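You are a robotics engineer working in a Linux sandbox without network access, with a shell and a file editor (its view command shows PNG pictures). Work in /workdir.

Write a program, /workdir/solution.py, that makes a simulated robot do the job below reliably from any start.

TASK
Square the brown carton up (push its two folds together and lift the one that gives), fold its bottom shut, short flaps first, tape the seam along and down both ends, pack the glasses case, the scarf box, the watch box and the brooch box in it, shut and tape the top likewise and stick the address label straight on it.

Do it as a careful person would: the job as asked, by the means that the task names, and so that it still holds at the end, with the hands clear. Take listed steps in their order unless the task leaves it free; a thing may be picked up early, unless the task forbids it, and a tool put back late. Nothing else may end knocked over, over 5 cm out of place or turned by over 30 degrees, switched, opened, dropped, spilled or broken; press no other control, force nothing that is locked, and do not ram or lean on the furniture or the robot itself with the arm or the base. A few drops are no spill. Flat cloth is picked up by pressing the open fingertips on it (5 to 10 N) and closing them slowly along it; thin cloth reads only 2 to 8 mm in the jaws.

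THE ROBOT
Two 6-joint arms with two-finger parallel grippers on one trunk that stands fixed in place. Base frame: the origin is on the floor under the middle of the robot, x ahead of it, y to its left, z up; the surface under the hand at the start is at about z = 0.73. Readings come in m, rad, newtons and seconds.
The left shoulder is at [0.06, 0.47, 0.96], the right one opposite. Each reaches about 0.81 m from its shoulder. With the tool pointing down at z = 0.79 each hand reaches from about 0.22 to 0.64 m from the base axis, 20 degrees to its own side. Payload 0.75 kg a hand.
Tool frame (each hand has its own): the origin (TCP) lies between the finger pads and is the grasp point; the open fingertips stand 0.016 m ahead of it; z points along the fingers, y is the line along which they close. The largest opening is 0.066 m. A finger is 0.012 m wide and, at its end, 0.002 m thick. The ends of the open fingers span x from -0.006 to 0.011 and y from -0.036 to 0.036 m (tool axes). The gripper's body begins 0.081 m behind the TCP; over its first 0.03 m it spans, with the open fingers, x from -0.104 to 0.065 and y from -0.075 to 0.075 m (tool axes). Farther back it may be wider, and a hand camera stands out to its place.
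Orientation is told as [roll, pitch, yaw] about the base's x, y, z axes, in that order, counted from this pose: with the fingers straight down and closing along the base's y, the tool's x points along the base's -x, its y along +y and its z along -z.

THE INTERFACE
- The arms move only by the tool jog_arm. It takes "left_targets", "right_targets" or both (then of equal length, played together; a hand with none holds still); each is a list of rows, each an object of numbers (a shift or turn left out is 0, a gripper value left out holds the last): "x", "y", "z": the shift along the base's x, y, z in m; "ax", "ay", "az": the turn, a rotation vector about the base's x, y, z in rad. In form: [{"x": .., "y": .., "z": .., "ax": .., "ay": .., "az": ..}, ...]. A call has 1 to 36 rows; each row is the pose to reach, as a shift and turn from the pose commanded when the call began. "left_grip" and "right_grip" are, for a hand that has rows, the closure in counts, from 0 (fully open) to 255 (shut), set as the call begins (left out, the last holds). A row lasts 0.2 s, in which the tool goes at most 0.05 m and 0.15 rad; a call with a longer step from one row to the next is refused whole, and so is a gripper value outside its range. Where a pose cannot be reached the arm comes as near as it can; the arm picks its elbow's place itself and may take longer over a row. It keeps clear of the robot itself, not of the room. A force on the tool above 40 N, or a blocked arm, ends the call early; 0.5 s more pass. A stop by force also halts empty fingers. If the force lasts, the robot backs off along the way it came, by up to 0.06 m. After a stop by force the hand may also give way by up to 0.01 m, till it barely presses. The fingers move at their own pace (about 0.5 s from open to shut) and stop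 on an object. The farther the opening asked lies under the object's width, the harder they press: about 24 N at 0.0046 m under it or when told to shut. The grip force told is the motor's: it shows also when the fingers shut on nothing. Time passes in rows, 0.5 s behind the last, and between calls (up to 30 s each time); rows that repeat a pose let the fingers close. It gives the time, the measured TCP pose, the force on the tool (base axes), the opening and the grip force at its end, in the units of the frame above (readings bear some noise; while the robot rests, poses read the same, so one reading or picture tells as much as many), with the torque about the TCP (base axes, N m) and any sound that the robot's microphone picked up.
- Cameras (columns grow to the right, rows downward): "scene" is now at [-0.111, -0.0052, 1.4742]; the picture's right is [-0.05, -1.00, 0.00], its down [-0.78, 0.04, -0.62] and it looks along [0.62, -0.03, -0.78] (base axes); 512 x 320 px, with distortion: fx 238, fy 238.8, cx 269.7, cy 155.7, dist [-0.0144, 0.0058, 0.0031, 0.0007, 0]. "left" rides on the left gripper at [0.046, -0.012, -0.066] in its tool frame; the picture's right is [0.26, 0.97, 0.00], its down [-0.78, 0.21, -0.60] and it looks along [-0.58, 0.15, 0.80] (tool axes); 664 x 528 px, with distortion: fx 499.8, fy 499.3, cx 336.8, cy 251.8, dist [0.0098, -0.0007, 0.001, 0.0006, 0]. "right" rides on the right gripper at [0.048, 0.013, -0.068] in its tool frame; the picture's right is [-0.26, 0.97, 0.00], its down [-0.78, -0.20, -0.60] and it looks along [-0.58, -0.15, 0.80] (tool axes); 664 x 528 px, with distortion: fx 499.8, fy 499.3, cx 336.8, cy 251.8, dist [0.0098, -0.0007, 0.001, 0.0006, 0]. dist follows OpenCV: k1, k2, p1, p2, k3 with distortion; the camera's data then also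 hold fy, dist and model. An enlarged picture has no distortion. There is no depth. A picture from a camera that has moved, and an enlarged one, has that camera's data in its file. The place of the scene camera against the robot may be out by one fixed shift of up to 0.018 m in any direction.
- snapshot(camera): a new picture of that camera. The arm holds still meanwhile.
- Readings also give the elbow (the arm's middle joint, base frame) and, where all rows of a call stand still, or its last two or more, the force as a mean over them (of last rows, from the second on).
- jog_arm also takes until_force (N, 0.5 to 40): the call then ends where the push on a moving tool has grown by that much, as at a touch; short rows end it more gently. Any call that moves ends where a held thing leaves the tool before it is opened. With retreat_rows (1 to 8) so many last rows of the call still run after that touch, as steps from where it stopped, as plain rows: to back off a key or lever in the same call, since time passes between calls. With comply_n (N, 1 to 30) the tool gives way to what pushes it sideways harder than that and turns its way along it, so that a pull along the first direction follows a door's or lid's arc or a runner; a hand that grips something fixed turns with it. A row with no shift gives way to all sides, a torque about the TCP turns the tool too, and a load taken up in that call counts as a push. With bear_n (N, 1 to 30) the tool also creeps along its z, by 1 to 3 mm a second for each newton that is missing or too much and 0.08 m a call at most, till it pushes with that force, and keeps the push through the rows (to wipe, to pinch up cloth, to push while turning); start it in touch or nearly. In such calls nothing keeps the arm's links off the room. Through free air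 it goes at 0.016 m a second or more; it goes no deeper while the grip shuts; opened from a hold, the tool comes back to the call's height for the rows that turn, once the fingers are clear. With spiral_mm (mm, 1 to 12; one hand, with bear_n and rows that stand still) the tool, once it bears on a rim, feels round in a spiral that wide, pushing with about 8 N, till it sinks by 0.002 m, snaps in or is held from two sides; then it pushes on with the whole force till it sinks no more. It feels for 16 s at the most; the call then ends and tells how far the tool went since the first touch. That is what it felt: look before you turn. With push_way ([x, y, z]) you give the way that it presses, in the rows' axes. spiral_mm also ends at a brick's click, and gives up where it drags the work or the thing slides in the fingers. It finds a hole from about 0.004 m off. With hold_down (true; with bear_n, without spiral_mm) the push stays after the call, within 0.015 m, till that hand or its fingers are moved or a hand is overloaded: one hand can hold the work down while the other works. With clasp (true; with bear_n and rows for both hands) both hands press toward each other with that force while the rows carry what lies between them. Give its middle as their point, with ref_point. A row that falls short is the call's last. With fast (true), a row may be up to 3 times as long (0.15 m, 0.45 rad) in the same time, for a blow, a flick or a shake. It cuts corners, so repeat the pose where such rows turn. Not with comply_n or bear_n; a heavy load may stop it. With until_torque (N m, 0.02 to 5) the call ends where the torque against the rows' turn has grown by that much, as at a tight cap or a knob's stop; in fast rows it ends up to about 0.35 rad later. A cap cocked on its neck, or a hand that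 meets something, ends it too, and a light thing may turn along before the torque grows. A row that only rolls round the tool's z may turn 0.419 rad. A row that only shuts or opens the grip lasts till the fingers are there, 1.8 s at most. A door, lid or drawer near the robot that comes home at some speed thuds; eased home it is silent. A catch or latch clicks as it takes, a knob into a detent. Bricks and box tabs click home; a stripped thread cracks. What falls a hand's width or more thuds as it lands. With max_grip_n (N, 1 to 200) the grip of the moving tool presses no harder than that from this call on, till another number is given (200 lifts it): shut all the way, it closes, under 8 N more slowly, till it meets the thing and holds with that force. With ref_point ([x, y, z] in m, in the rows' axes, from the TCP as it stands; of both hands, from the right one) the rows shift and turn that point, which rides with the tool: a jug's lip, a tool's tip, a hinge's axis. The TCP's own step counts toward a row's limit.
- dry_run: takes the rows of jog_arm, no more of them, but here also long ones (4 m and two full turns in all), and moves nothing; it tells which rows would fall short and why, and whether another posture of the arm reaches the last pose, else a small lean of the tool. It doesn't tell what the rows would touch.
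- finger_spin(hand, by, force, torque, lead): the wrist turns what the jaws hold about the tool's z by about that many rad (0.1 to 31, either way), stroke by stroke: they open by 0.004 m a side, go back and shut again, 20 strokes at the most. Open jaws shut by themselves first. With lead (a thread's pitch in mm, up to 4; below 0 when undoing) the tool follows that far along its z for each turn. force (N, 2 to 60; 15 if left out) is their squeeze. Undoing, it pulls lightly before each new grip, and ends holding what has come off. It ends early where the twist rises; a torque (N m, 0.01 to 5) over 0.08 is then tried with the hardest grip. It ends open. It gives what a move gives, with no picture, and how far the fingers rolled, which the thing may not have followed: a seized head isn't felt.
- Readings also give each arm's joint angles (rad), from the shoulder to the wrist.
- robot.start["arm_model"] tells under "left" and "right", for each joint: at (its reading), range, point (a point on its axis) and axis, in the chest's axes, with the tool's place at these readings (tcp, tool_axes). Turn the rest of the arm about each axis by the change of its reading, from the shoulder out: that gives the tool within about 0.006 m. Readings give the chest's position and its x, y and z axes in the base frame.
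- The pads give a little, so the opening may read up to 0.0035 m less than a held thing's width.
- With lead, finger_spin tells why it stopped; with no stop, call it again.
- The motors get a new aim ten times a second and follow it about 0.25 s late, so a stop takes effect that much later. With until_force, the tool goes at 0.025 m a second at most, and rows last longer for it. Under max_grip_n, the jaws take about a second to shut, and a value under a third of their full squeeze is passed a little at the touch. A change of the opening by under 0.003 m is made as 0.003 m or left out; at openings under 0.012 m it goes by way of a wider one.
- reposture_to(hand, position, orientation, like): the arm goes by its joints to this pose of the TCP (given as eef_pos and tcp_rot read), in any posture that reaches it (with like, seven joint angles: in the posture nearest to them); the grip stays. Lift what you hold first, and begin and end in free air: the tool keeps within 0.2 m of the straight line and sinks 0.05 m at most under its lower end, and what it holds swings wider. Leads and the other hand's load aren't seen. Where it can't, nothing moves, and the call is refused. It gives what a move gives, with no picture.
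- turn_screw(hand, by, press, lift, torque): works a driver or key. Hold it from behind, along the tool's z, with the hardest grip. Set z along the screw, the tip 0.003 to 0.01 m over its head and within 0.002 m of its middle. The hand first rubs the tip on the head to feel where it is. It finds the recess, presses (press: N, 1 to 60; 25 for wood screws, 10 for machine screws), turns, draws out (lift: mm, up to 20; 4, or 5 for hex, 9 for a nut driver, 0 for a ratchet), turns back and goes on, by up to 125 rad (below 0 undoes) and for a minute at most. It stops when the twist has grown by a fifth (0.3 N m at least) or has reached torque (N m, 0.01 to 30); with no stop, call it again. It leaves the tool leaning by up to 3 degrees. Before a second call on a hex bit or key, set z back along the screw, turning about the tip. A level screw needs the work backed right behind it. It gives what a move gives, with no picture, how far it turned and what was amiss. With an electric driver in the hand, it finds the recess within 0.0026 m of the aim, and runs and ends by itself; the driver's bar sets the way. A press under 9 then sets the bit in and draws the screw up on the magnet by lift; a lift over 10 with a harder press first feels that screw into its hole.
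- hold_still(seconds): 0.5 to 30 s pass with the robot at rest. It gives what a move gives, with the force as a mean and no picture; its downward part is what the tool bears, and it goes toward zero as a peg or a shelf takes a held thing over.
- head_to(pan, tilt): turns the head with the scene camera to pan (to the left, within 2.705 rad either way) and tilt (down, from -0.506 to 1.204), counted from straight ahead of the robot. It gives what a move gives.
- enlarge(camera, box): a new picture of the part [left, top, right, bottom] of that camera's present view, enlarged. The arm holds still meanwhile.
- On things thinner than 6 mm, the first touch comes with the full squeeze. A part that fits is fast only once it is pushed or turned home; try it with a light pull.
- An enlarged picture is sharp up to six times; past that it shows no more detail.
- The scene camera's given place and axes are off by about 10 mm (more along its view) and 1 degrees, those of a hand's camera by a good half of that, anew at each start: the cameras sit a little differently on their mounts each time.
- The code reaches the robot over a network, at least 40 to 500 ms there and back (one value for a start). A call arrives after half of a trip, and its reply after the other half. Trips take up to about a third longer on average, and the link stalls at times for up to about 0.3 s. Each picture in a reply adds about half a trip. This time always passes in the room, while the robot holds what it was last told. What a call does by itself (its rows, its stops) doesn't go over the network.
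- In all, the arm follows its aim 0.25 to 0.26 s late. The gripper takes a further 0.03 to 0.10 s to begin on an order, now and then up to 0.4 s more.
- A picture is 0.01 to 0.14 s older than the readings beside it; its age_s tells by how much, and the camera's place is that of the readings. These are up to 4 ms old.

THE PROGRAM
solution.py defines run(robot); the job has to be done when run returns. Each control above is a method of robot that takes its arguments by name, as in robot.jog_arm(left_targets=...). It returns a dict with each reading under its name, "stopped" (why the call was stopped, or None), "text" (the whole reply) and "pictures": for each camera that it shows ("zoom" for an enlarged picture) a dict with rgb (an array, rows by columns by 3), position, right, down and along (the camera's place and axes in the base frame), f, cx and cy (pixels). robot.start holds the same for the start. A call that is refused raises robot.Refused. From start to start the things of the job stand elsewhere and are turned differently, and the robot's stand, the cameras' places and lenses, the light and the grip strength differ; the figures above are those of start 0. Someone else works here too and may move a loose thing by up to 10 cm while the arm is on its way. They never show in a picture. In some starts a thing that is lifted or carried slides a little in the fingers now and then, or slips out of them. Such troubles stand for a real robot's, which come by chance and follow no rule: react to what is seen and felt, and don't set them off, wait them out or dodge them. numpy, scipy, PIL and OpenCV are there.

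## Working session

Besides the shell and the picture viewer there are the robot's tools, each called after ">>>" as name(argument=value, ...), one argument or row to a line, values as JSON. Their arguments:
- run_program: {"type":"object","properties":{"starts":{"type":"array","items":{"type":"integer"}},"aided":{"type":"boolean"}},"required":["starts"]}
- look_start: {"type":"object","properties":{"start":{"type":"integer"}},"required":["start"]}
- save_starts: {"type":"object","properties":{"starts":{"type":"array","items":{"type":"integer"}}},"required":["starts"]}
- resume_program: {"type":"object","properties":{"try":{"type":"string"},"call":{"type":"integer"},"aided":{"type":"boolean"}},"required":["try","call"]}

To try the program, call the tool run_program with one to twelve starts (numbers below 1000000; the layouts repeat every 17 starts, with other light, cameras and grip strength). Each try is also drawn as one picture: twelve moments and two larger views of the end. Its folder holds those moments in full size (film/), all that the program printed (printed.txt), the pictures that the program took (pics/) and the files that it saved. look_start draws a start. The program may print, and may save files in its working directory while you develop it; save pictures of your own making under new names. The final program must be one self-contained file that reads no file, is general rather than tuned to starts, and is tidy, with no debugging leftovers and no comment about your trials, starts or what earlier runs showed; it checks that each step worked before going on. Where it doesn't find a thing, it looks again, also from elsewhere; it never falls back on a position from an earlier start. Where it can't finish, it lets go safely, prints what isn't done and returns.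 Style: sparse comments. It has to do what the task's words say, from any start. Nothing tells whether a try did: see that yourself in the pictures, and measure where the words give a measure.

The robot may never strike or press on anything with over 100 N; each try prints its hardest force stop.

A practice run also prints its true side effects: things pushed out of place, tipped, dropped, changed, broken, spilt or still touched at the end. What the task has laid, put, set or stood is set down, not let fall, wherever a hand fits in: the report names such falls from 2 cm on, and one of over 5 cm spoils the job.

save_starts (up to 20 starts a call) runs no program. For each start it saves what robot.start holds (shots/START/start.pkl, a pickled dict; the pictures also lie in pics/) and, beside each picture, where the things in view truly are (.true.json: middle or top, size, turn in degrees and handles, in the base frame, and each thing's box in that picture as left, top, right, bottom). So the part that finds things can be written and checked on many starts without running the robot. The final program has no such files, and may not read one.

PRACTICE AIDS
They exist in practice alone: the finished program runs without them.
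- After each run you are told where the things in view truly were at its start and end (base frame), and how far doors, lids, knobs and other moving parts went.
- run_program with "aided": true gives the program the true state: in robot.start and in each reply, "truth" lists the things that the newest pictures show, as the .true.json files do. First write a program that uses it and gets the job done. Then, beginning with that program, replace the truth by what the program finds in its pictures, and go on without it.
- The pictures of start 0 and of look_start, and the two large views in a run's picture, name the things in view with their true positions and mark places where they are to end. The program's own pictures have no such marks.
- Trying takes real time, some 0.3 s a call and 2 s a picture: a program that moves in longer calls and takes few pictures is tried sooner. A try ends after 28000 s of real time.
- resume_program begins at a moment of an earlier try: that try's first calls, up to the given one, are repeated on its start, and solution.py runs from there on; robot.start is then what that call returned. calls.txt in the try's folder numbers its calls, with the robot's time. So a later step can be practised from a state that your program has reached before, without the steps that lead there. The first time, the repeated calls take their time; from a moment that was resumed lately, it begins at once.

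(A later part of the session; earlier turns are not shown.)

```bash
cd /workdir; cat src/50_carton.py | sed -n 1,210p; cat src/90_job.py
```

```text
# Handling the carton

HOLD = -0.05
MOST_LAG = 0.072  # an arm much farther behind its command counts as blocked
HIGH_RIM, LOW_RIM = TABLE + FLAP + WALL + 0.001, TABLE + WALL + 0.002


def free_place(rig, x, y, yaw, rim, flaps=(0, 0, 0, 0), play=0.04):
    """The carton as near this place as the things round it allow."""
    edge = vec([(a, b, 0) for a in np.linspace(-1, 1, 9) for b in np.linspace(-1, 1, 7)]) * (LONG / 2 + BOARD, SHORT / 2 + BOARD, 0)
    foot, others = edge @ rz(rad(yaw)).T + vec(x, y, TABLE), rig.others("table", *CARTON)
    moves = [vec(a, b, 0) for a, b in itertools.product(np.linspace(-play, play, 9), repeat=2)]
    move = max(moves, key=lambda m: min(gap_to_blocks(foot + m, 0, others), 0.014) - 0.15 * norm(m)
               + min(foot[:, 0].min() + m[0] - rig.edge + 0.03, 0))
    return Box(vec(x, y, 0) + move, rad(yaw), rim, flaps)


def roomiest(hand, ways, enough=0.3):
    """Of several ways for a hand, the one that keeps its joints farthest from their ends."""
    def worth(way):
        q = vec([inverse(hand, *pose) for pose in way])
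        jump = abs(np.diff(q, axis=0)).max() if len(q) > 1 else 0
        return min(min(slack(hand, pose) for pose in way), enough) - (jump > 2) - 0.02 * abs(q[:, 5]).max() * (enough > 0.2)
    return max(ways, key=worth)


def pusher(sleeve, angle, push=0.0, press=0.0, clear=0.0, above=0.0):
    """The right hand with its fingers' sides on the fold that rises.

    As the walls stand up it leans over them and bears down with one finger's edge, so that the carton does not slide."""
    left, a = sleeve.left, rad(angle)
    corner = sleeve.middle - left * (LONG / 2 + clear) + SHORT * (Z * np.sin(a) - left * np.cos(a)) + Z * (2 * BOARD + above)
    roll, slope = rad(np.interp(angle, (45, 85), (0, 45))), rad(np.interp(angle, (20, 45, 95, 135), (6, 25, 72, 64)))
    taper = np.arctan(0.2 * np.cos(roll) + 0.46 * np.sin(roll))
    normal = left * np.cos(slope) - Z * np.sin(slope)
    R = turn(normal * rad(np.interp(angle, (70, 135), (0, -30)))) @ facing(slanted(-left, np.degrees(slope - taper)), left) @ rz(-roll)
    back = np.interp(angle, (0, 60, 90), (0.01, 0.015, 0.028))
    point = vec(0.0075 + 0.2 * back, (0.016 + 0.46 * back) * min(roll * 4, 1), 0.016 - back)
    return pressing("right", (corner - R @ point, R), unit(sleeve.middle + left * LONG / 2 - corner) * push + normal * press, corner)


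def stopper(sleeve, push=0.0, press=0.0, clear=0.0, above=0.0, tilt=21):
    """The left hand with its tips on the table and their corners against the fold that stays down, as high as its crease."""
    point = sleeve.middle + sleeve.left * (LONG / 2 + clear) + Z * (BOARD + above)
    R = facing(slanted(-sleeve.left, tilt), -sleeve.left)
    return pressing("left", (point - R @ vec(0.009, 0, 0.0155), R), -sleeve.left * push - Z * press, point)


def room_to_square(rig, sleeve):
    """The least gap between the other things and the hands or the carton, if it is squared here."""
    others = rig.others("table", *CARTON)
    upright = clasping(sleeve.middle + Z * 0.11 - sleeve.axis * 0.02, sleeve.left, LONG / 2 + 0.03, -sleeve.axis, np.eye(3), 0 * Z)
    reach = [slack("left", stopper(sleeve, clear=-0.01)), *[slack(h, upright[h]) for h in HANDS],
             *[slack("right", pusher(sleeve, *at)) for at in ((2,), (135,), (82, 0, 0, 0, 0.07))]]
    return min((min(reach) - 0.06) * 0.1, clearance("left", stopper(sleeve, clear=0.008), others, hand_points(0.012)),
               clearance("right", pusher(sleeve, 2, clear=0.008), others, hand_points(0.03)),
               *[gap_to_blocks(Sleeve(sleeve.middle, sleeve.yaw, rad(a)).skin(), 0, others) for a in (2, 20, 45, 90, 135)],
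               (sleeve.middle[0] - rig.edge - 0.085) * 0.2)


def better_place(rig, sleeve):
    """Where the flat carton can be dragged straight, with more room to square it; None if it has enough."""
    room, others = room_to_square(rig, sleeve), rig.others("table", "platform", *CARTON)
    if room > 0.001:
        return None
    least = min(gap_to_blocks(sleeve.skin(), 0, others), 0.002) - 0.002
    best, score = None, room + 0.002
    for move in itertools.product(np.arange(-0.14, 0.15, 0.01), np.arange(-0.1, 0.11, 0.01), [0]):
        cost = 0.04 * norm(move)
        if 0.012 - cost > score and gap_to_blocks(np.vstack([sleeve.skin() + vec(move) * t for t in (0.25, 0.5, 0.75, 1)]), 0, others) > least:
            place = Sleeve(sleeve.middle + move, sleeve.yaw, FLAT)
            worth = min(room_to_square(rig, place), 0.012) - cost
            if worth > score:
                best, score = place, worth
    return best


def drag(rig, sleeve, target):
    """Moves the flat carton with the right hand's fingertips pressed on its middle."""
    def hand(middle, up=0.0, press=0.0):
        point = middle - sleeve.left * 0.09 + Z * (0.008 + up)
        return pressing("right", tip_at(point, facing(-Z, -sleeve.axis)), -Z * press, point)

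    def miss():
        return (hand(target.middle)[0] - rig.pose("right")[0]) * (1, 1, 0)

    rig.go("right", hand(sleeve.middle, 0.05 + sleeve.rise[2]), grip=FULL)
    if apart(find_sleeve(rig, sleeve.centre, [sleeve.angle], HANDS), sleeve) > 0.01:
        return
    rig.go("right", hand(sleeve.middle, 0.012 + sleeve.rise[2]))
    rig.line("right", hand(sleeve.middle), hand(sleeve.middle, 0, 6), hand(target.middle, 0, 6), speed=0.007, rest=1)
    beyond = 0 * Z
    for _ in range(3):
        if norm(miss()) > 0.003 and norm(beyond) < 0.04:
            beyond = beyond + miss() * min(1, 0.02 / norm(miss()))
            rig.line("right", hand(target.middle + beyond, 0, 6), speed=0.007, rest=1)
    reached = target.middle - miss()
    rig.line("right", hand(reached, 0, 6), hand(reached), hand(reached, 0.06), speed=0.012)


def raise_walls(rig, sleeve, tilt):
    """Pushes the two folds together and lifts the right one until the walls stand. Tells whether they did."""
    def hands(s, above):
        return {"left": stopper(s, 0, 0, 0.006, above, tilt), "right": pusher(s, np.degrees(s.angle), 0, 0, 0.006, above)}

    def pushing(a, push):
        return {"left": stopper(s, 0.8 * push, 3, tilt=tilt), "right": pusher(s, max(a, angle), push if angle < 10 else min(push, 6))}

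    def squeeze(*steps, **options):
        rig.lead([pushing(*step) for step in steps], **options)
        return norm(rig.tip("left") - rig.tip("right"))

    rig.travel(hands(sleeve, 0.07), grips={"left": 0.012, "right": 0.03})
    s = find_sleeve(rig, sleeve.centre, [sleeve.angle], HANDS)
    if apart(s, sleeve) > 0.008:
        return False
    angle = np.degrees(s.angle)
    most = 15 * min(1, MOST_LAG / max(norm(pushing(5, 15)[h][0] - pushing(5, 0)[h][0]) for h in HANDS))
    rig.travel(hands(s, 0.02))
    rig.lead([hands(s, 0.006)], speed=0.015)
    rig.settle(*HANDS, within=0.001)
    rig.lead([{"left": stopper(s, 0, 1, 0.004, tilt=tilt), "right": pusher(s, angle, clear=0.004)}], speed=0.005, rest=1)
    squeeze((2, 3), (5, 5), speed=0.006, rest=1)
    span = squeeze((5, most), speed=0.003, rest=7)
    rig.note("squeezed")
    shrunk = span - squeeze((10, most), (18, 10), (28, 7), speed=0.006, rest=1)
    rig.note(f"raised {shrunk * 1000:.0f}")
    if shrunk < 0.005 and angle < 10:
        squeeze((5, 6), (2, 2), speed=0.01)
        rig.lead([hands(s, 0.003), hands(s, 0.06)], speed=0.01)
        return False
    rig.lead([{"left": stopper(s, back, max(0, 3 - 200 * up), clear, up, lean), "right": pusher(s, max(a, angle), push, press)}
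              for a, push, press, back, clear, up, lean in
              ((45, 5, 0, 3, 0, 0, tilt), (60, 2, 2, 2, 0, 0, tilt), (73, 0, 4, 1.5, 0, 0.012, 27), (84, 0, 4, 1, 0, 0.035, 35),
               (95, 0, 4, 0.5, 0.008, 0.05, 40))], speed=0.01, rest=2)
    rig.note("stood")
    rig.line("left", stopper(s, 0, 0, 0.04, 0.07, 40), stopper(s, 0, 0, 0.1, 0.15, 34), stopper(s, 0, 0, 0.2, 0.2))
    return True


def overbend(rig, sleeve, seconds):
    """Bends the walls past square for a while, so that they spring back to square."""
    rig.note("alone")
    rig.line("right", *[pusher(sleeve, a, 0, 4) for a in (100, 110, 120, 128)], pusher(sleeve, 135, 0, 6), speed=0.012, rest=2)
    rig.note("overbent")
    rig.robot.hold_still(seconds=seconds)
    rig.line("right", *[pusher(sleeve, a, above=0.016 * min(1, (135 - a) / 25)) for a in (125, 110, 95, 85)],
             pusher(sleeve, 82, clear=0.04, above=0.07), speed=0.02)


def square_up(rig):
    seconds, drags = 10, 0
    for tilt in (21, 21, 21, 25, 18, 21, 25, 18, 21, 25, 18, 21):
        sleeve = rig.things["carton"]
        if sleeve.angle > rad(85 if seconds < 30 else 80):
            return
        target = sleeve.angle < rad(35) and drags < 5 and better_place(rig, Sleeve(sleeve.middle, sleeve.yaw, FLAT))
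        angles = FLAT, rad(15), rad(45), rad(75), SQUARE
        try:
            if target:
                drags += 1
                drag(rig, sleeve, target)
            elif raise_walls(rig, sleeve, tilt):
                overbend(rig, rig.things["carton"], seconds)
                seconds, angles = min(2 * seconds, 30), angles[::-1]
        except Failed as trouble:
            print("Squaring again:", trouble)
            rig.withdraw(*HANDS)
            review_items(rig)
        find_sleeve(rig, rig.things["carton"].centre, angles, HANDS)
    raise Failed("the carton does not open")


def clasping(centre, n, half, side, roll, offset, push=0.0):
    """Both hands' tips on two opposite walls: the shut left hand is the pivot, the open right one does the turning."""
    R = facing(n, roll @ side)
    axes = {"left": facing(slanted(heading(rad(-75)) - 1.5 * n, 81), -Z - 0.35 * X), "right": turn(R[:, 1] * -rad(10) * R[2, 0]) @ R}
    out = {}
    for hand, R in axes.items():
        point, inward = centre + SIDE[hand] * n * half + roll @ offset, -SIDE[hand] * n
        corner = R @ vec(0.0045, 0, 0) + inward * 0.005 * abs(inward @ R[:, 0])
        out[hand] = pressing(hand, tip_at(point - corner, R), inward * push, point)
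    return out


def clasp(rig, thing, find, grasp, half, result, target, target_axis, angle, lift):
    """Takes the carton between the hands, turns it about the line between them and sets it down as the result.

    Grasp gives the carton's centre, the way to the left hand, the right hand's x and how far the tips are off the centre."""
    def hands(thing, centre, n, gap, roll=0.0, push=0.0):
        _, axis, side, offset = grasp(thing)
        swung = rz(bearing(n) - bearing(axis))
        return clasping(centre, n, half + gap, swung @ side, turn(n * roll), swung @ offset, push)

    def hover(thing):
        middle, axis = grasp(thing)[:2]
        rig.travel(hands(thing, middle + Z * 0.04, axis, 0.03), grips={"left": 0, "right": 0.06})

    thing, push, top = approach(thing, hover, find), 6, vec(target[0], target[1], lift)
    middle, axis = grasp(thing)[:2]
    rig.lead([hands(thing, middle, axis, 0.012)], speed=0.02)
    rig.settle(*HANDS)
    rig.lead([hands(thing, middle, axis, 0, 0, push)], speed=0.008, rest=1)
    rig.note("clasped")
    steps = [hands(thing, middle + Z * 0.03, axis, 0, 0, push)]
    for t in np.linspace(0, 1, 1 + int(abs(angle) / rad(10)))[1:]:
        s = min(1, 0.3 + 0.7 * abs(angle) * t / rad(30))
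        steps.append(hands(thing, middle + (top - middle) * s, unit(axis + (target_axis - axis) * min(1, 2 * t)), 0, angle * t, push))


# The job. Each step begins by looking, so that it can be done again after a hitch.


def stand(rig):
    review_items(rig)
    if isinstance(rig.things["carton"], Sleeve):
        square_up(rig)
        stand_on_top(rig, rig.things["carton"], free_place(rig, 0.41, -0.18, 90, HIGH_RIM))
    find_box(rig, rig.things["carton"], free=HANDS)


def swing_bottom(rig):
    rig.park("left")
    box = rig.things["carton"].near_yaw(rad(125))
    slide(rig, box, free_place(rig, 0.4, -0.16, 158, HIGH_RIM, play=0.02), (0, 1 if box.flaps[1] < 40 else -1))


def swing_top(rig):
    rig.park("left")
    slide(rig, rig.things["carton"].near_yaw(0), free_place(rig, 0.42, -0.155, -22, LOW_RIM, play=0.015), (-1, 0))


def seal(rig, packed):
    box = rig.things["carton"].near_yaw(0)
    held = box.flaps.min() > 80 and seam_taped(rig, find_box(rig, box, free=HANDS)).sum() > 3
    if not packed and np.ptp(box.flaps[1::2]) > 40 and find_box(rig, box, [box.flaps.argmin()], HANDS).flaps.min() < 14:
        swing_bottom(rig)
    if not held:
        fold_long_flaps(rig, packed)
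    tape_seam(rig, not held)
    rig.park(*HANDS)
    rig.note("taped", 3)


def turn_up(rig):
    """The carton has the same outline either way up, so the tape tells whether it has turned."""
    review_items(rig)
    if rig.things["carton"].rim > LOW_RIM:
        turn_over(rig, rig.things["carton"].near_yaw(0), free_place(rig, 0.42, -0.21, -5, LOW_RIM))
    box = find_box(rig, rig.things["carton"], free=HANDS)
    unturned = Box(box.middle, box.yaw, HIGH_RIM).bent(90, 90)
    if seam_taped(rig, unturned).sum() > 6:
        keep(rig, unturned)
        raise Failed("the carton has not turned over")


STEPS = [("find the things", take_stock),
         ("square the carton up", square_up),
         ("stand it on its top", stand),
         ("fold the bottom's short flaps", lambda rig: fold_short_flaps(rig, False)),
         ("turn it for taping", swing_bottom),
         ("shut and tape the bottom", lambda rig: seal(rig, False)),
         ("turn it upright", turn_up),
         ("spread the top's long flaps", splay_long_flaps),
         ("pack the four things", pack),
         ("turn it for taping", swing_top),
         ("fold the top's short flaps", lambda rig: fold_short_flaps(rig, True)),
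         ("shut and tape the top", lambda rig: seal(rig, True)),
         ("stick the label on", stick_label)]


def make_safe(rig):
    """Lays the tape gun back, lets go of the rest and parks the hands."""
    for _ in range(3):
        if rig.gun and holding(rig, "right"):
            with contextlib.suppress(Failed):
                rig.resync("right")
                rig.shift("right", Z * (0.05 if rig.aim["right"][0][2] < 1.15 else -0.05), speed=0.015)
            with contextlib.suppress(Failed):
                put_gun_back(rig)
    rig.gun = None
    for hand in HANDS[::-1]:
        with contextlib.suppress(Failed):
            rig.withdraw(hand)


def attempt(rig, step):
    for _ in range(3):
        try:
            step(rig)
            return True
        except (Failed, rig.robot.Refused) as trouble:
            print("Trouble:", trouble)
            print([f"{f.name}:{f.lineno}" for f in __import__("traceback").extract_tb(trouble.__traceback__)[1:]])  #dev
            rig.note("trouble")
            make_safe(rig)
    return False


def run(robot):
    rig = Rig(robot)
    for n, (_, step) in enumerate(STEPS):
        if not attempt(rig, step):
            print("Not done:", "; ".join(name for name, _ in STEPS[n:]))
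            return
    print("The carton is packed, taped and labelled.")
```

```bash
cd /workdir; head -8 runs/149_start148/printed.txt; sed -n 40,110p runs/149_start148/calls.txt | cut -c1-200
```

```text
Squaring again: the left hand cannot reach [ 0.51 -0.02  0.8 ]
Squaring again: the left hand cannot reach [ 0.51 -0.01  0.8 ]
Squaring again: the left hand cannot reach [ 0.51 -0.01  0.8 ]
Squaring again: the left hand cannot reach [ 0.51 -0.02  0.8 ]
Squaring again: the left hand cannot reach [ 0.5  -0.    0.77]
Squaring again: the left hand cannot reach [ 0.51 -0.01  0.8 ]
Squaring again: the left hand cannot reach [ 0.51 -0.02  0.8 ]
Squaring again: the left hand cannot reach [ 0.5  -0.    0.77]
40 81.8 s enlarge
41 82.4 s enlarge
42 82.9 s enlarge
43 83.5 s enlarge
44 83.9 s enlarge
45 84.4 s enlarge
46 84.8 s enlarge
47 85.1 s enlarge
48 85.5 s enlarge
49 86.2 s enlarge
50 86.6 s enlarge
51 89.6 s jog_arm
52 89.7 s snapshot
53 92.3 s jog_arm
54 92.7 s enlarge
55 93.5 s enlarge
56 94.0 s enlarge
57 94.6 s enlarge
58 95.1 s enlarge
59 95.7 s enlarge
60 103.2 s jog_arm
61 103.3 s enlarge
62 103.8 s enlarge
63 109.1 s jog_arm
64 109.2 s enlarge
65 109.6 s enlarge
66 110.7 s reposture_to
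67 111.6 s reposture_to
68 113.0 s jog_arm
69 114.8 s jog_arm
70 116.3 s jog_arm
71 118.1 s jog_arm
72 119.5 s jog_arm
73 119.7 s enlarge
74 120.5 s enlarge
75 121.5 s enlarge
76 122.5 s enlarge
77 130.3 s jog_arm
78 130.4 s enlarge
79 130.8 s enlarge
80 136.2 s jog_arm
81 136.3 s enlarge
82 137.4 s reposture_to
83 138.3 s reposture_to
84 139.7 s jog_arm
85 141.6 s jog_arm
86 143.0 s jog_arm
87 144.8 s jog_arm
88 146.3 s jog_arm
89 146.4 s enlarge
90 147.2 s enlarge
91 148.2 s enlarge
92 149.1 s enlarge
93 157.1 s jog_arm
94 157.2 s enlarge
95 157.6 s enlarge
96 162.9 s jog_arm
97 163.0 s enlarge
98 163.4 s enlarge
99 164.6 s reposture_to
100 165.4 s reposture_to
101 166.8 s jog_arm
102 168.7 s jog_arm
103 170.1 s jog_arm
104 171.9 s jog_arm
105 173.4 s jog_arm
106 173.5 s enlarge
107 174.3 s enlarge
108 175.3 s enlarge
109 176.3 s enlarge
110 184.3 s jog_arm
```

View /workdir/runs/149_start148/film.png

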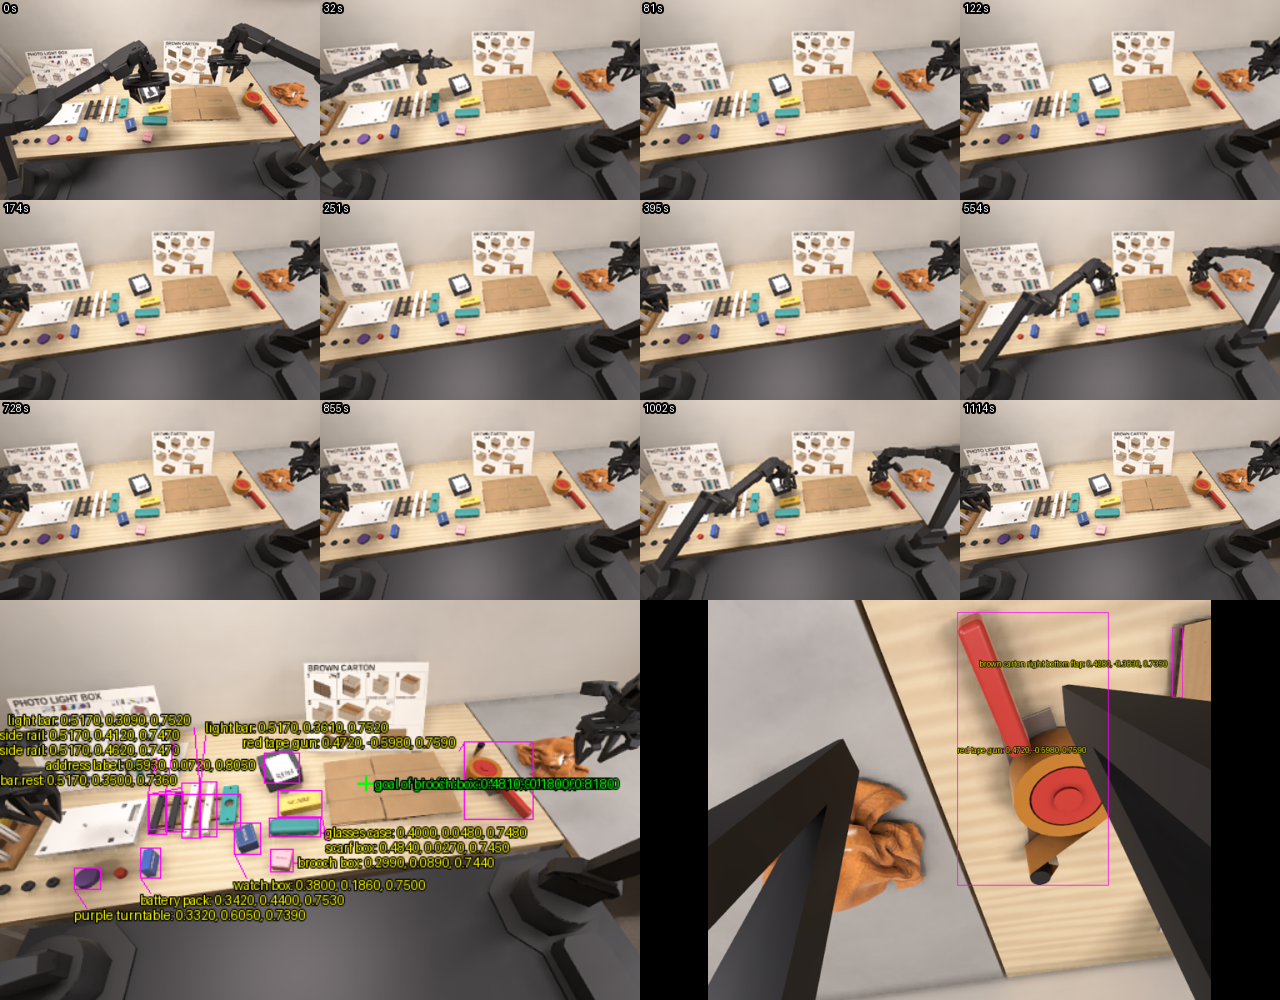

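```bash
cd /workdir; cat dev/stub.py dev/step_full.py dev/env.py dev/job.py; cat build.py; ls dev
```

```text
import sys,contextlib,traceback
sys.path.insert(0,'/workdir/dev')
def run(robot):
    with open('log.txt','w',buffering=1) as f, contextlib.redirect_stdout(f):
        try:
            import step
            step.run(robot)
        except Exception: print('CRASH',traceback.format_exc()[-900:])
    L=open('log.txt').read().splitlines()
    print(*[l[:250] for l in ([l for l in L if l.startswith('MARK')][-1:]+[l for l in L if l.startswith(('FAILED','CRASH','label '))])],sep='\n')
import job,env,traceback
from env import *
_follow=Rig.follow
def follow(rig,ways,*a,**k):
    for h,w in ways.items():
        p=min(w,key=lambda p:slack(h,p)); s=slack(h,p)
        if s<0:
            q=inverse(h,*p); over=(norm(p[0]-0.2*p[1][:,2]-shoulder(h))-0.6058)*1000
            print(f'\n   LIMIT {h} {s:.2f} q={q.round(2)} over={over:.0f}',[f'{f.name}:{f.lineno}' for f in traceback.extract_stack() if '/src/' in f.filename and '20_' not in f.filename][-2:])
    return _follow(rig,ways,*a,**k)
Rig.follow=follow
def run(robot):
    job.run(robot)
"""dev harness: loads src/*.py into this namespace and adds state saving and truth"""
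import glob,os,pickle,time,sys
for _f in sorted(glob.glob('/workdir/src/*.py')): exec(compile(open(_f).read(),_f,'exec'))
np.set_printoptions(precision=3,suppress=True,linewidth=170)
deg=np.degrees
class Spy:
    def __init__(s,robot):
        s._r=robot; s.start=robot.start; s.Refused=robot.Refused; s.n=0; s.truth={}; s.fresh={}; s.last=robot.start; s.log=[]; s._take(robot.start)
    def _take(s,r):
        if 'left_eef_pos' in r: s.last=r
        for t in r.get('truth') or []: s.truth[t['name']]=t
        if r.get('truth') and r.get('pictures'): s.fresh={t['name']:t for t in r['truth']}
    def __getattr__(s,k):
        f=getattr(s._r,k)
        def g(**kw):
            s.n+=1
            try: r=f(**kw)
            except s.Refused as e: print(f'   [{s.n}] REFUSED {k}',str(e)[:200]); raise
            s._take(r)
            extra=[l for l in r['text'].split('\n') if l and not l.startswith(('time','left_','right_','chest','head','left joints','right joints','stops so far','hardest'))]
            if extra and k not in('snapshot','enlarge','head_to'): print(f'   [{s.n}]>>',' | '.join(extra).replace('the force on the tool changed by as much as was asked; the commanded pose now lies on the row\'s line, as far along as the tool got','touch')[:200])
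            if r.get('stopped') and 'left_force' in r: print('     F',r['left_force'],r['right_force'],'qL',r['left_joint angles'],'qR',r['right_joint angles'])
            return r
        return g
def _key(r): return vec(r['time'],*r['left_eef_pos'],*r['right_eef_pos'])
def mark(rig,name):
    spy=rig.robot; rig.now=spy.hold_still(seconds=0.5)
    d={k:v for k,v in rig.__dict__.items() if k!='robot'}
    pickle.dump((d,spy.n,spy.truth),open('/workdir/state/%s.pkl'%'_'.join(map(str,_key(rig.now))),'wb')); print(f'MARK {name} call {spy.n} t={rig.now["time"]}')
def begin(robot,cls=None):
    spy=Spy(robot); cls=cls or Rig
    if robot.start['time']==0: return cls(spy)
    me=_key(robot.start); c=[]
    for f in glob.glob('/workdir/state/*.pkl'):
        d=abs(vec([float(x) for x in os.path.basename(f)[:-4].split('_')])-me)
        if d[1:].max()<0.02 and d[0]<30: c.append((round(d[1:].max()*1000+d[0],1),-os.path.getmtime(f),f))
    d,spy.n,t=pickle.load(open(min(c)[2],'rb')); spy.truth={**t,**spy.truth}; print('resumed, mismatch',min(c)[0])
    rig=cls.__new__(cls); rig.__dict__.update(d); rig.robot=spy; rig.now=robot.start
    rig.rips=getattr(rig,'rips',0); rig.contrast=getattr(rig,'contrast',0.046); rig.home=getattr(rig,'home',None)
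    if 'drift' not in d:
        rig.drift={h:np.zeros(6) for h in HANDS}; rig.trim={h:np.zeros(6) for h in HANDS}; rig.weight={h:(0.,np.zeros(3)) for h in HANDS}
    return rig
def say(rig,tag='',hs=HANDS):
    for h in hs:
        p,R=rig.pose(h)
        print(f"[{rig.robot.n}] {tag} {h[0]} p={p} e={((p-rig.aim[h][0])*1000).round()} er={deg(rotvec(R@rig.aim[h][1].T)).round()} F={vec(rig.now[h+'_force']).round()} w={rig.width(h)}".replace(". "," ").replace(".]","]").replace("  "," "))
def cframe(rig):
    """carton centre and axes (to left wall, to back wall, to top) from the newest truth"""
    T={k.replace('brown carton','').strip():v for k,v in rig.robot.fresh.items() if k.startswith('brown carton')}
    M={'':(0,-.0867,0),'back wall':(0,.0867,0),'left wall':(.1218,0,0),'right wall':(-.1218,0,0)}
    a=[];w=[]
    for k,v in M.items():
        if k in T: a.append(v); w.append(T[k]['centre'])
    for s,m in (('front',(0,-.0867,.051)),('back',(0,.0867,.051)),('left',(.1218,0,.047)),('right',(-.1218,0,.047))):
        for e,g in (('top',1),('bottom',-1)):
            k=f'{s} {e} flap'
            if k in T: a.append((m[0],m[1],m[2]*g)); w.append(T[k]['pivot'])
    if len(a)<3: return np.zeros(3),np.eye(3)
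    a=vec(a);w=vec(w); R=Rotation.align_vectors(w-w.mean(0),a-a.mean(0))[0].as_matrix()
    return w.mean(0)-R@a.mean(0),R
def cshow(rig,tag=''):
    c,R=cframe(rig); o=[]; F=rig.robot.fresh
    for n in ('left wall','left bottom','right bottom','front bottom','back bottom','left top','right top','front top','back top'):
        t=F.get('brown carton '+n+('' if 'wall' in n else ' flap'))
        if n=='left wall' and not t: t=F.get('brown carton right wall')
        o.append('%.0f'%t['now'] if t else '?')
    print(f'{tag}:',f'c={c} long={R[:,0].round(2)} up={R[:,2].round(2)}' if o[0]=='?' or abs(float(o[0])-90)<15 else '',f'wall {o[0]} B',*o[1:5],'T',*o[5:]); return c,R
def _note(rig,tag,times=2.2):
    rig.zoom(vec(0.42,-0.17,0.87),times)
    if tag in('touch','lifted','in','dragged'): print(tag,end=' ')
    else: cshow(rig,tag)
    if getattr(rig,'verbose',1): say(rig,'')
    if tag in('touch','lifted','in','out','dragged'):
        h=[h for h in HANDS if norm(rig.aim[h][0]-PARK[h][0])>.05]; say(rig,'',h)
        near=[t for n,t in rig.robot.fresh.items() if n in ITEMS and h and norm(vec(t['centre'])-rig.pose(h[0])[0])<.1]
        if tag in('lifted','in'): print('     ',*[f"{t['name'][:5]} {t['centre']} {t['yaw']} tilt {t['tilt']}" for t in near])
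Rig.note=_note
def now(rig,n):
    t=rig.robot.fresh.get('brown carton '+n) or rig.robot.truth.get('brown carton '+n); return t['now']
def gshow(tp,tag=''):
    rig,box=tp.rig,tp.box
    rig.zoom(box.at(0,0,0.03),2.0)
    g=rig.robot.fresh.get('red tape gun')
    o,G=rig.gun; p,R=rig.pose('right'); B=np.c_[box.along,box.across,Z]; t=''
    if g:
        d=vec(g['centre'])-g['handles'][0]; M=R@slipped(rig.gun,rock=tp.rock)[1]
        def res(x):
            A=M@turn(x); return np.r_[(A@vec(.0934,.017,0)-d)/.0004,(deg(np.arccos(A[2,2]))-g['tilt'])/.3,wrap(bearing(A[:,0])-rad(g['yaw']))*norm(A[:2,0])/.003,x[0]/.2]
        x=least_squares(res,np.zeros(3)).x; A=M@turn(x)
        ro=vec(g['handles'][0])+A@vec(.234,-.032,0); c,C=cframe(rig)
        al=C[:,0]*np.sign(C[:,0]@box.along); up=C[:,2]*np.sign(C[2,2]); T=np.c_[al,np.cross(up,al),up]
        t=f"TRUE {((T.T@(ro-c)-Z*.0505)*1000).round()} err {deg(x).round()} axis {deg(T.T@A[:,2])[::2].round()} box {(c[:2]*1000).round()}"
        if getattr(rig,'handcam',0):
            v=rig.look('right'); rig.hc=getattr(rig,'hc',[])+[(tag,v.rgb,R.T@A,R.T@(ro-p))]; pickle.dump(rig.hc,open('hc.pkl','wb'))
    print(f"   {tag} w{rig.width('right')*1000:.1f} n {(tp.where()*1000).round()} rock {deg(tp.rock):.1f} {t}".replace(". "," ").replace(".]","]"))
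def true_feeder(rig):
    l=rig.robot.truth['address label']; a=rad(l['yaw']); f=vec(l['centre'])+heading(a+np.pi/2)*0.026
    return [block(f,a,.06,.059,.805),block(l['centre'],a,.038,.057,.806)]
def ishow(rig):
    for n in SIZES:
        t=rig.robot.fresh.get(n)
        if t: print('   ',n[:5],t['centre'],t['yaw'],t['tilt'],end=';')
    print()
def lshow(rig,tag,cam='left'):
    p,R=rig.pose(cam); rig.zoom(p+R[:,2]*0.05,5); l=rig.robot.fresh.get('address label')
    print(tag,'tip',p+R[:,2]*.016,'w',rig.width('left'),l and (l['centre'],l['yaw'],l['tilt'],l['foot_top_z']))

_search=Rig.search
def _s(rig,what,spot,point,times,free=()):
    n=[0]
    def sp(v):
        n[0]+=1; r=spot(v)
        if not r: print(f'   [{rig.robot.n}] miss {what} #{n[0]}',getattr(env_last,'v',''))
        return r
    r=_search(rig,what,sp,point,times,free)
    if what=='carton' and getattr(rig,'showfit',1) and not rig.gun: print(f'   fit {r.middle[:2]} {deg(r.yaw):.0f}',r.flaps.round() if hasattr(r,'flaps') else round(deg(r.angle)),env_last.v)
    return r
Rig.search=_s
class env_last: v=''
_likeness=likeness
def likeness(*a):
    r=_likeness(*a); env_last.v=vec(r).round(3); return r
_edge_match=edge_match
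def edge_match(*a):
    r=_edge_match(*a); env_last.v=vec(r).round(3); env_last.all.append(env_last.v[0]); return r
env_last.all=[]

def gauge(rig):
    """rigid map truth -> my frame, from items and gun on the table"""
    if not hasattr(rig,'gau'):
        a=[];b=[]
        for n in ITEMS+['address label']:
            t=rig.robot.truth.get(n)
            if t and n in rig.things: a.append(t['centre'][:2]); b.append(rig.things[n].middle[:2])
        t=rig.robot.truth['red tape gun']; g=rig.things['tape gun']
        a+=[t['handles'][0][:2]]*3; b+=[g.at(vec(-.234,.032,0))[:2]]*3
        a=vec(a);b=vec(b);A=a-a.mean(0);B=b-b.mean(0); th=np.arctan2((A[:,0]*B[:,1]-A[:,1]*B[:,0]).sum(),(A*B).sum())
        R=rz(th); rig.gau=R,np.r_[b.mean(0),0]-R@np.r_[a.mean(0),0]
        print('gauge',deg(th).round(2),rig.gau[1],'res',((a@R[:2,:2].T+rig.gau[1][:2]-b)*1000).round().ravel())
    return rig.gau
def fine(rig,tag=''):
    rig.zoom(vec(0.42,-0.17,0.89),3); F=rig.robot.fresh; c,R=cframe(rig)
    print(tag,c[:2],*[f"{n[0]}{F['brown carton '+n]['now']:.1f}" if 'brown carton '+n in F else '?' for n in ('left wall','left bottom flap','right bottom flap','front bottom flap','back bottom flap')],'up',R[:2,2].round(3),
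      *[f"{h[0]} e={((rig.pose(h)[0]-rig.aim[h][0])*1000).round()} F={vec(rig.now[h+'_force']).round()}".replace(". "," ").replace(".]","]") for h in HANDS])
def revive(robot,run,name,k=0):
    """rig from a named mark of a run, for a resume at a later call"""
    import vis
    rig=vis.saved(run,[i for i,m in enumerate(vis.marks(run)) if m[0].startswith(name)][k]); rig.robot=Spy(robot); rig.now=robot.start; rig.verbose=0; rig.showfit=0
    for h in HANDS: rig.adopt(h); rig.unsure.add(h)
    return rig
from env import *
import env,traceback
VERBOSE=0
def run(robot,upto=99,stage=None):
    rig=begin(robot); rig.verbose=VERBOSE; rig.showfit=0; rig.blocks.update(ROOM)
    if stage is not None: rig.stage=stage
    for i,(name,step) in enumerate(env.STEPS[:upto]):
        if i<getattr(rig,'stage',0): continue
        t=time.process_time()
        if not attempt(rig,step): print('FAILED',name); return
        rig.stage=i+1; mark(rig,f'{i}:{name.replace(" ","_")} cpu {time.process_time()-t:.0f}')
"""Joins src/*.py into solution.py without the practice lines."""
import glob,re,ast,sys
out=[]
for f in sorted(glob.glob('/workdir/src/*.py')):
    for l in open(f).read().splitlines():
        if l.endswith('#dev') or re.match(r'\s*(rig\.note|gshow|lshow|mark|fine)\(',l): continue
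        out.append(l)
s='\n'.join(out).rstrip()+'\n'
s=re.sub(r'\n{4,}','\n\n\n',s)
ast.parse(s)
assert not re.search(r'#dev|\.note\(|gshow|lshow|\bmark\(|\bfine\(',s)
open(sys.argv[1] if len(sys.argv)>1 else '/workdir/solution.py','w').write(s); print(len(out),'lines')
__pycache__
boxeval.py
cal.py
clip.py
dry.py
edgeterm.py
ends.py
env.py
fit1.py
fit2.py
fitk.py
fric.py
job.py
kin.py
last.sh
lib.py
lines.py
log.sh
mont.py
near.py
optcal.py
orth.py
overview.py
queue.json
reg.py
ripstat.py
s77.py
s77b.py
sc1.py
seq.py
sl1.py
sl2.py
sl3.py
sl4.py
sl5.py
sl6.py
solution_116.py
solution_123.py
solution_126.py
solution_129.py
solution_139.py
solution_142.py
solution_149.py
sq.py
step.py
step_full.py
stub.py
t1.py
t10.py
t11.py
t12.py
t13.py
t14.py
t15.py
t16.py
t17.py
t18.py
t19.py
t2.py
t20.py
t21.py
t22.py
t23.py
t3.py
t30.py
t31.py
t32.py
t33.py
t4.py
t40.py
t41.py
t42.py
t43.py
t44.py
t45.py
t46.py
t47.py
t48.py
t49.py
t5.py
t50.py
t51.py
t52.py
t53.py
t54.py
t6.py
t7.py
t8.py
t9.py
tab.py
tab2.py
tab3.py
tab4.py
tcal.py
vis.py
w.sh
```

View /workdir/runs/149_start150/film.png

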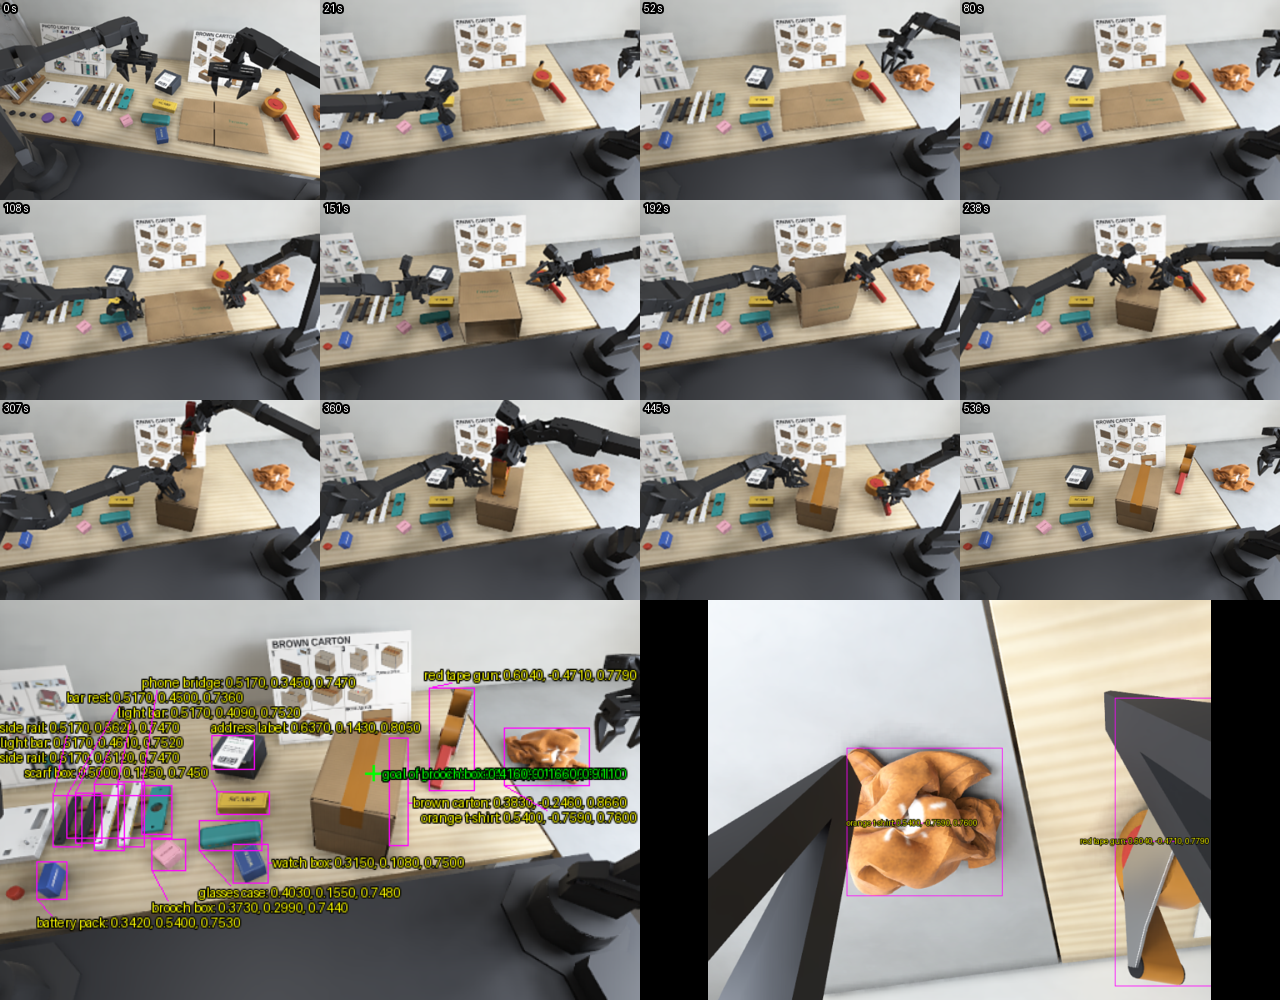

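View /workdir/runs/149_start153/film.png

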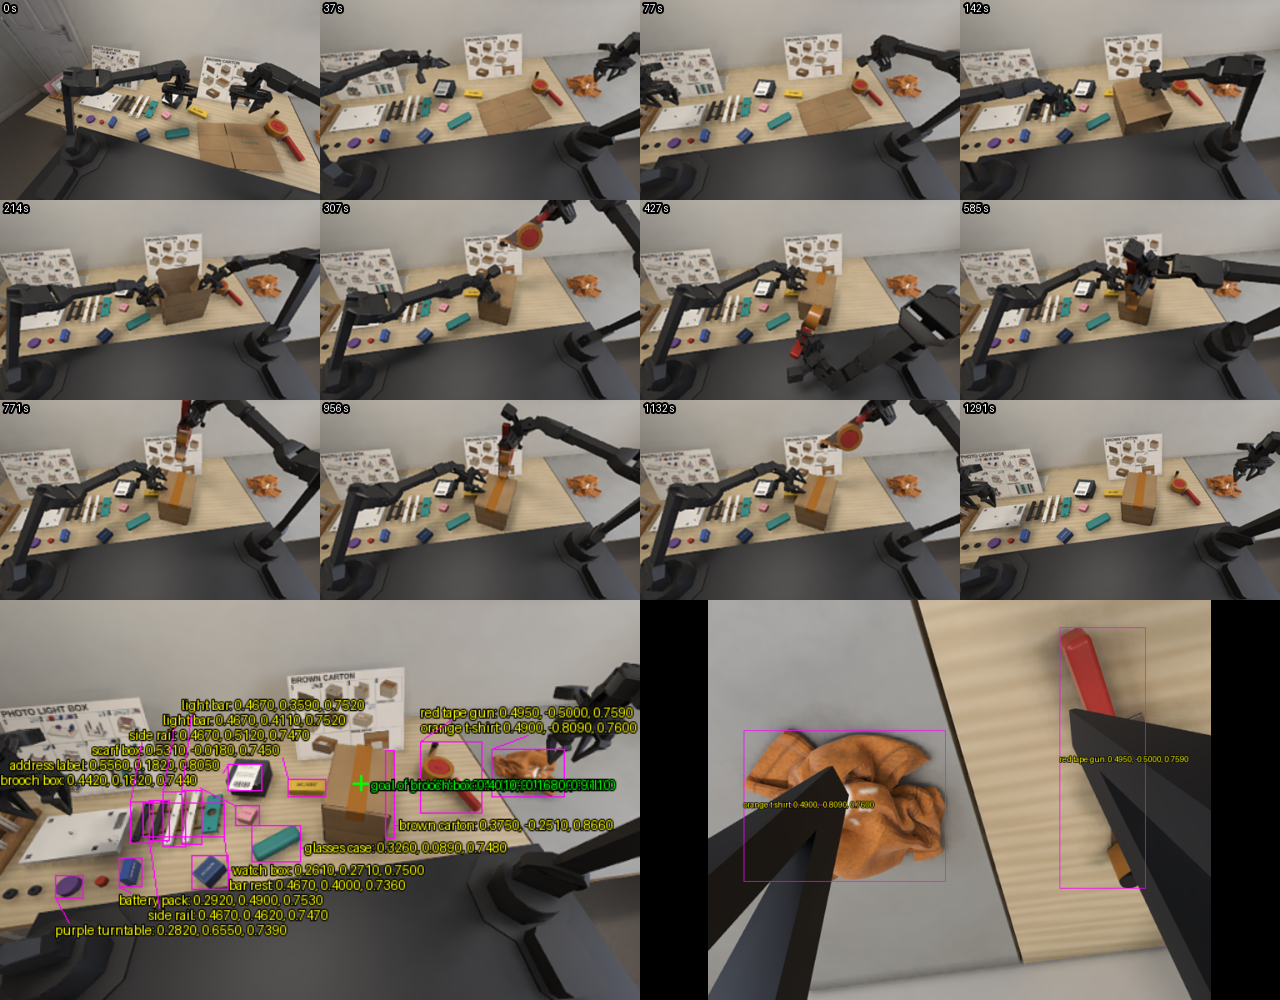

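```bash
cd /workdir; cat dev/mont.py; ls runs/149_start150/pics | wc -l; ls runs/149_start150/pics | grep png | tail -60 | tr '\n' ' '; sed -n 235,301p runs/149_start150/calls.txt | tr '\n' ';'; echo; ls runs/149_start153/pics | grep png | wc -l; ls runs/149_start153/pics | grep png | tr '\n' ' '; ls runs/149_start153
```

```text
import sys,glob,os
from PIL import Image,ImageDraw
# usage: mont.py run cols width pat... 
run=sorted(glob.glob('/workdir/runs/*'))[-1] if sys.argv[1]=='-' else sorted(glob.glob(f'/workdir/runs/{sys.argv[1]}*'))[0]
cols=int(sys.argv[2]);w=int(sys.argv[3]);fs=[]
for p in sys.argv[4:]: fs+=sorted(f for f in glob.glob(f'{run}/{p}') if f.endswith(('png','jpg')))
ims=[Image.open(f).convert('RGB') for f in fs]
ims=[i.resize((w,int(i.height*w/i.width)),Image.LANCZOS) for i in ims]
rows=[ims[i:i+cols] for i in range(0,len(ims),cols)]
W=Image.new('RGB',(w*min(cols,len(ims)),sum(max(i.height for i in r) for r in rows)));y=0;k=0
for r in rows:
    for j,i in enumerate(r):
        ImageDraw.Draw(i).text((3,3),os.path.basename(fs[k])[:-4],fill=(0,255,255));W.paste(i,(j*w,y));k+=1
    y+=max(i.height for i in r)
W.save('/workdir/v/a.png');print(run,len(fs),W.size)
190
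115_zoom.png 119_zoom.png 127_zoom.png 130_zoom.png 143_zoom.png 148_zoom.png 149_zoom.png 151_zoom.png 160_zoom.png 164_right.png 165_zoom.png 167_right.png 174_right.png 176_right.png 177_zoom.png 178_zoom.png 180_right.png 184_right.png 188_right.png 191_right.png 192_zoom.png 193_zoom.png 196_right.png 197_zoom.png 198_zoom.png 205_right.png 208_right.png 209_zoom.png 211_zoom.png 217_right.png 226_right.png 227_zoom.png 228_zoom.png 234_right.png 237_right.png 238_zoom.png 239_zoom.png 245_right.png 248_zoom.png 249_zoom.png 251_right.png 256_right.png 259_right.png 261_right.png 274_zoom.png 275_zoom.png 283_zoom.png 285_zoom.png 299_zoom.png 300_zoom.png 303_zoom.png 304_zoom.png 306_right.png 316_zoom.png 317_zoom.png 325_zoom.png 326_zoom.png 328_zoom.png 329_zoom.png 331_right.png 235 409.1 s reposture_to;236 410.5 s jog_arm;237 412.3 s jog_arm;238 416.3 s jog_arm;239 416.4 s enlarge;240 417.3 s enlarge;241 421.9 s jog_arm;242 422.9 s jog_arm;243 424.1 s jog_arm;244 426.3 s jog_arm;245 431.2 s jog_arm;246 432.2 s jog_arm;247 432.3 s enlarge;248 437.6 s jog_arm;249 437.7 s enlarge;250 439.1 s jog_arm;251 440.3 s jog_arm;252 441.7 s jog_arm;253 445.3 s jog_arm;254 452.7 s jog_arm;255 455.1 s jog_arm;256 456.5 s jog_arm;257 457.3 s reposture_to;258 458.7 s jog_arm;259 460.4 s jog_arm;260 463.2 s jog_arm;261 465.2 s jog_arm;262 465.3 s enlarge;263 466.3 s enlarge;264 469.2 s jog_arm;265 469.3 s enlarge;266 470.3 s enlarge;267 475.0 s jog_arm;268 475.1 s snapshot;269 479.0 s jog_arm;270 481.0 s reposture_to;271 482.4 s jog_arm;272 484.2 s jog_arm;273 485.7 s jog_arm;274 486.5 s reposture_to;275 487.9 s jog_arm;276 489.7 s jog_arm;277 493.7 s jog_arm;278 493.8 s enlarge;279 494.7 s enlarge;280 499.2 s jog_arm;281 500.2 s jog_arm;282 501.2 s jog_arm;283 502.2 s jog_arm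;284 504.8 s jog_arm;285 506.9 s jog_arm;286 507.0 s enlarge;287 508.0 s enlarge;288 510.9 s jog_arm;289 511.0 s enlarge;290 512.1 s enlarge;291 516.9 s jog_arm;292 516.9 s snapshot;293 520.8 s jog_arm;294 522.9 s reposture_to;295 524.3 s jog_arm;296 526.1 s jog_arm;297 527.5 s jog_arm;298 528.4 s reposture_to;299 529.8 s jog_arm;300 531.6 s jog_arm;301 535.6 s jog_arm;
229
000_left.png 000_right.png 000_scene.png 006_scene.png 007_zoom.png 008_zoom.png 010_left.png 014_left.png 017_left.png 019_left.png 025_left.png 028_left.png 032_right.png 035_right.png 037_right.png 040_right.png 043_right.png 045_right.png 049_zoom.png 051_zoom.png 052_zoom.png 053_zoom.png 054_zoom.png 055_zoom.png 056_zoom.png 057_zoom.png 058_zoom.png 062_zoom.png 068_zoom.png 071_zoom.png 089_zoom.png 090_zoom.png 094_zoom.png 103_zoom.png 106_zoom.png 117_zoom.png 121_zoom.png 130_zoom.png 133_zoom.png 143_zoom.png 150_zoom.png 151_zoom.png 153_zoom.png 162_zoom.png 166_right.png 167_zoom.png 169_right.png 176_right.png 178_right.png 179_zoom.png 180_zoom.png 182_right.png 186_right.png 190_right.png 191_zoom.png 192_zoom.png 195_right.png 196_zoom.png 197_zoom.png 200_right.png 201_zoom.png 202_zoom.png 210_right.png 211_zoom.png 212_zoom.png 217_right.png 220_right.png 221_zoom.png 222_zoom.png 228_zoom.png 229_zoom.png 232_right.png 237_right.png 240_right.png 243_right.png 245_right.png 248_right.png 251_right.png 254_right.png 256_right.png 258_right.png 267_zoom.png 269_right.png 270_zoom.png 271_zoom.png 280_zoom.png 282_zoom.png 291_zoom.png 294_right.png 295_zoom.png 297_right.png 303_right.png 305_right.png 306_zoom.png 307_zoom.png 311_right.png 314_right.png 315_zoom.png 316_zoom.png 323_right.png 327_right.png 328_zoom.png 329_zoom.png 332_right.png 333_zoom.png 334_zoom.png 337_right.png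 338_zoom.png 339_zoom.png 346_right.png 353_zoom.png 354_zoom.png 356_right.png 359_right.png 361_right.png 364_right.png 366_right.png 368_right.png 371_right.png 374_right.png 377_right.png 379_right.png 381_right.png 394_zoom.png 395_zoom.png 403_zoom.png 407_zoom.png 418_zoom.png 422_zoom.png 424_zoom.png 434_zoom.png 438_right.png 439_zoom.png 441_right.png 446_right.png 448_right.png 450_right.png 451_zoom.png 452_zoom.png 459_right.png 461_right.png 463_right.png 465_right.png 467_right.png 486_zoom.png 487_zoom.png 496_zoom.png 498_zoom.png 506_zoom.png 510_right.png 511_zoom.png 513_right.png 519_right.png 521_right.png 522_zoom.png 523_zoom.png 528_right.png 530_right.png 534_right.png 538_right.png 540_right.png 541_zoom.png 542_zoom.png 550_right.png 553_right.png 554_zoom.png 555_zoom.png 561_right.png 564_right.png 565_zoom.png 566_zoom.png 570_right.png 573_right.png 575_right.png 576_zoom.png 577_zoom.png 582_right.png 585_right.png 586_zoom.png 587_zoom.png 594_right.png 597_zoom.png 598_zoom.png 600_right.png 604_right.png 607_right.png 609_right.png 611_right.png 614_right.png 616_right.png 619_right.png 621_right.png 623_right.png 632_zoom.png 634_right.png 635_zoom.png 636_zoom.png 644_zoom.png 646_zoom.png 655_zoom.png 659_right.png 660_zoom.png 662_right.png 666_right.png 668_right.png 669_zoom.png 670_zoom.png 677_right.png 679_right.png 682_zoom.png 683_zoom.png 685_right.png 688_right.png 690_right.png 693_right.png 695_right.png 699_right.png 702_right.png 704_right.png 707_right.png 709_right.png 712_right.png 715_right.png 718_right.png 721_right.png 724_right.png 727_right.png 730_right.png 732_right.png calls.txt
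film
film.png
pics
printed.txt
solution.py
```

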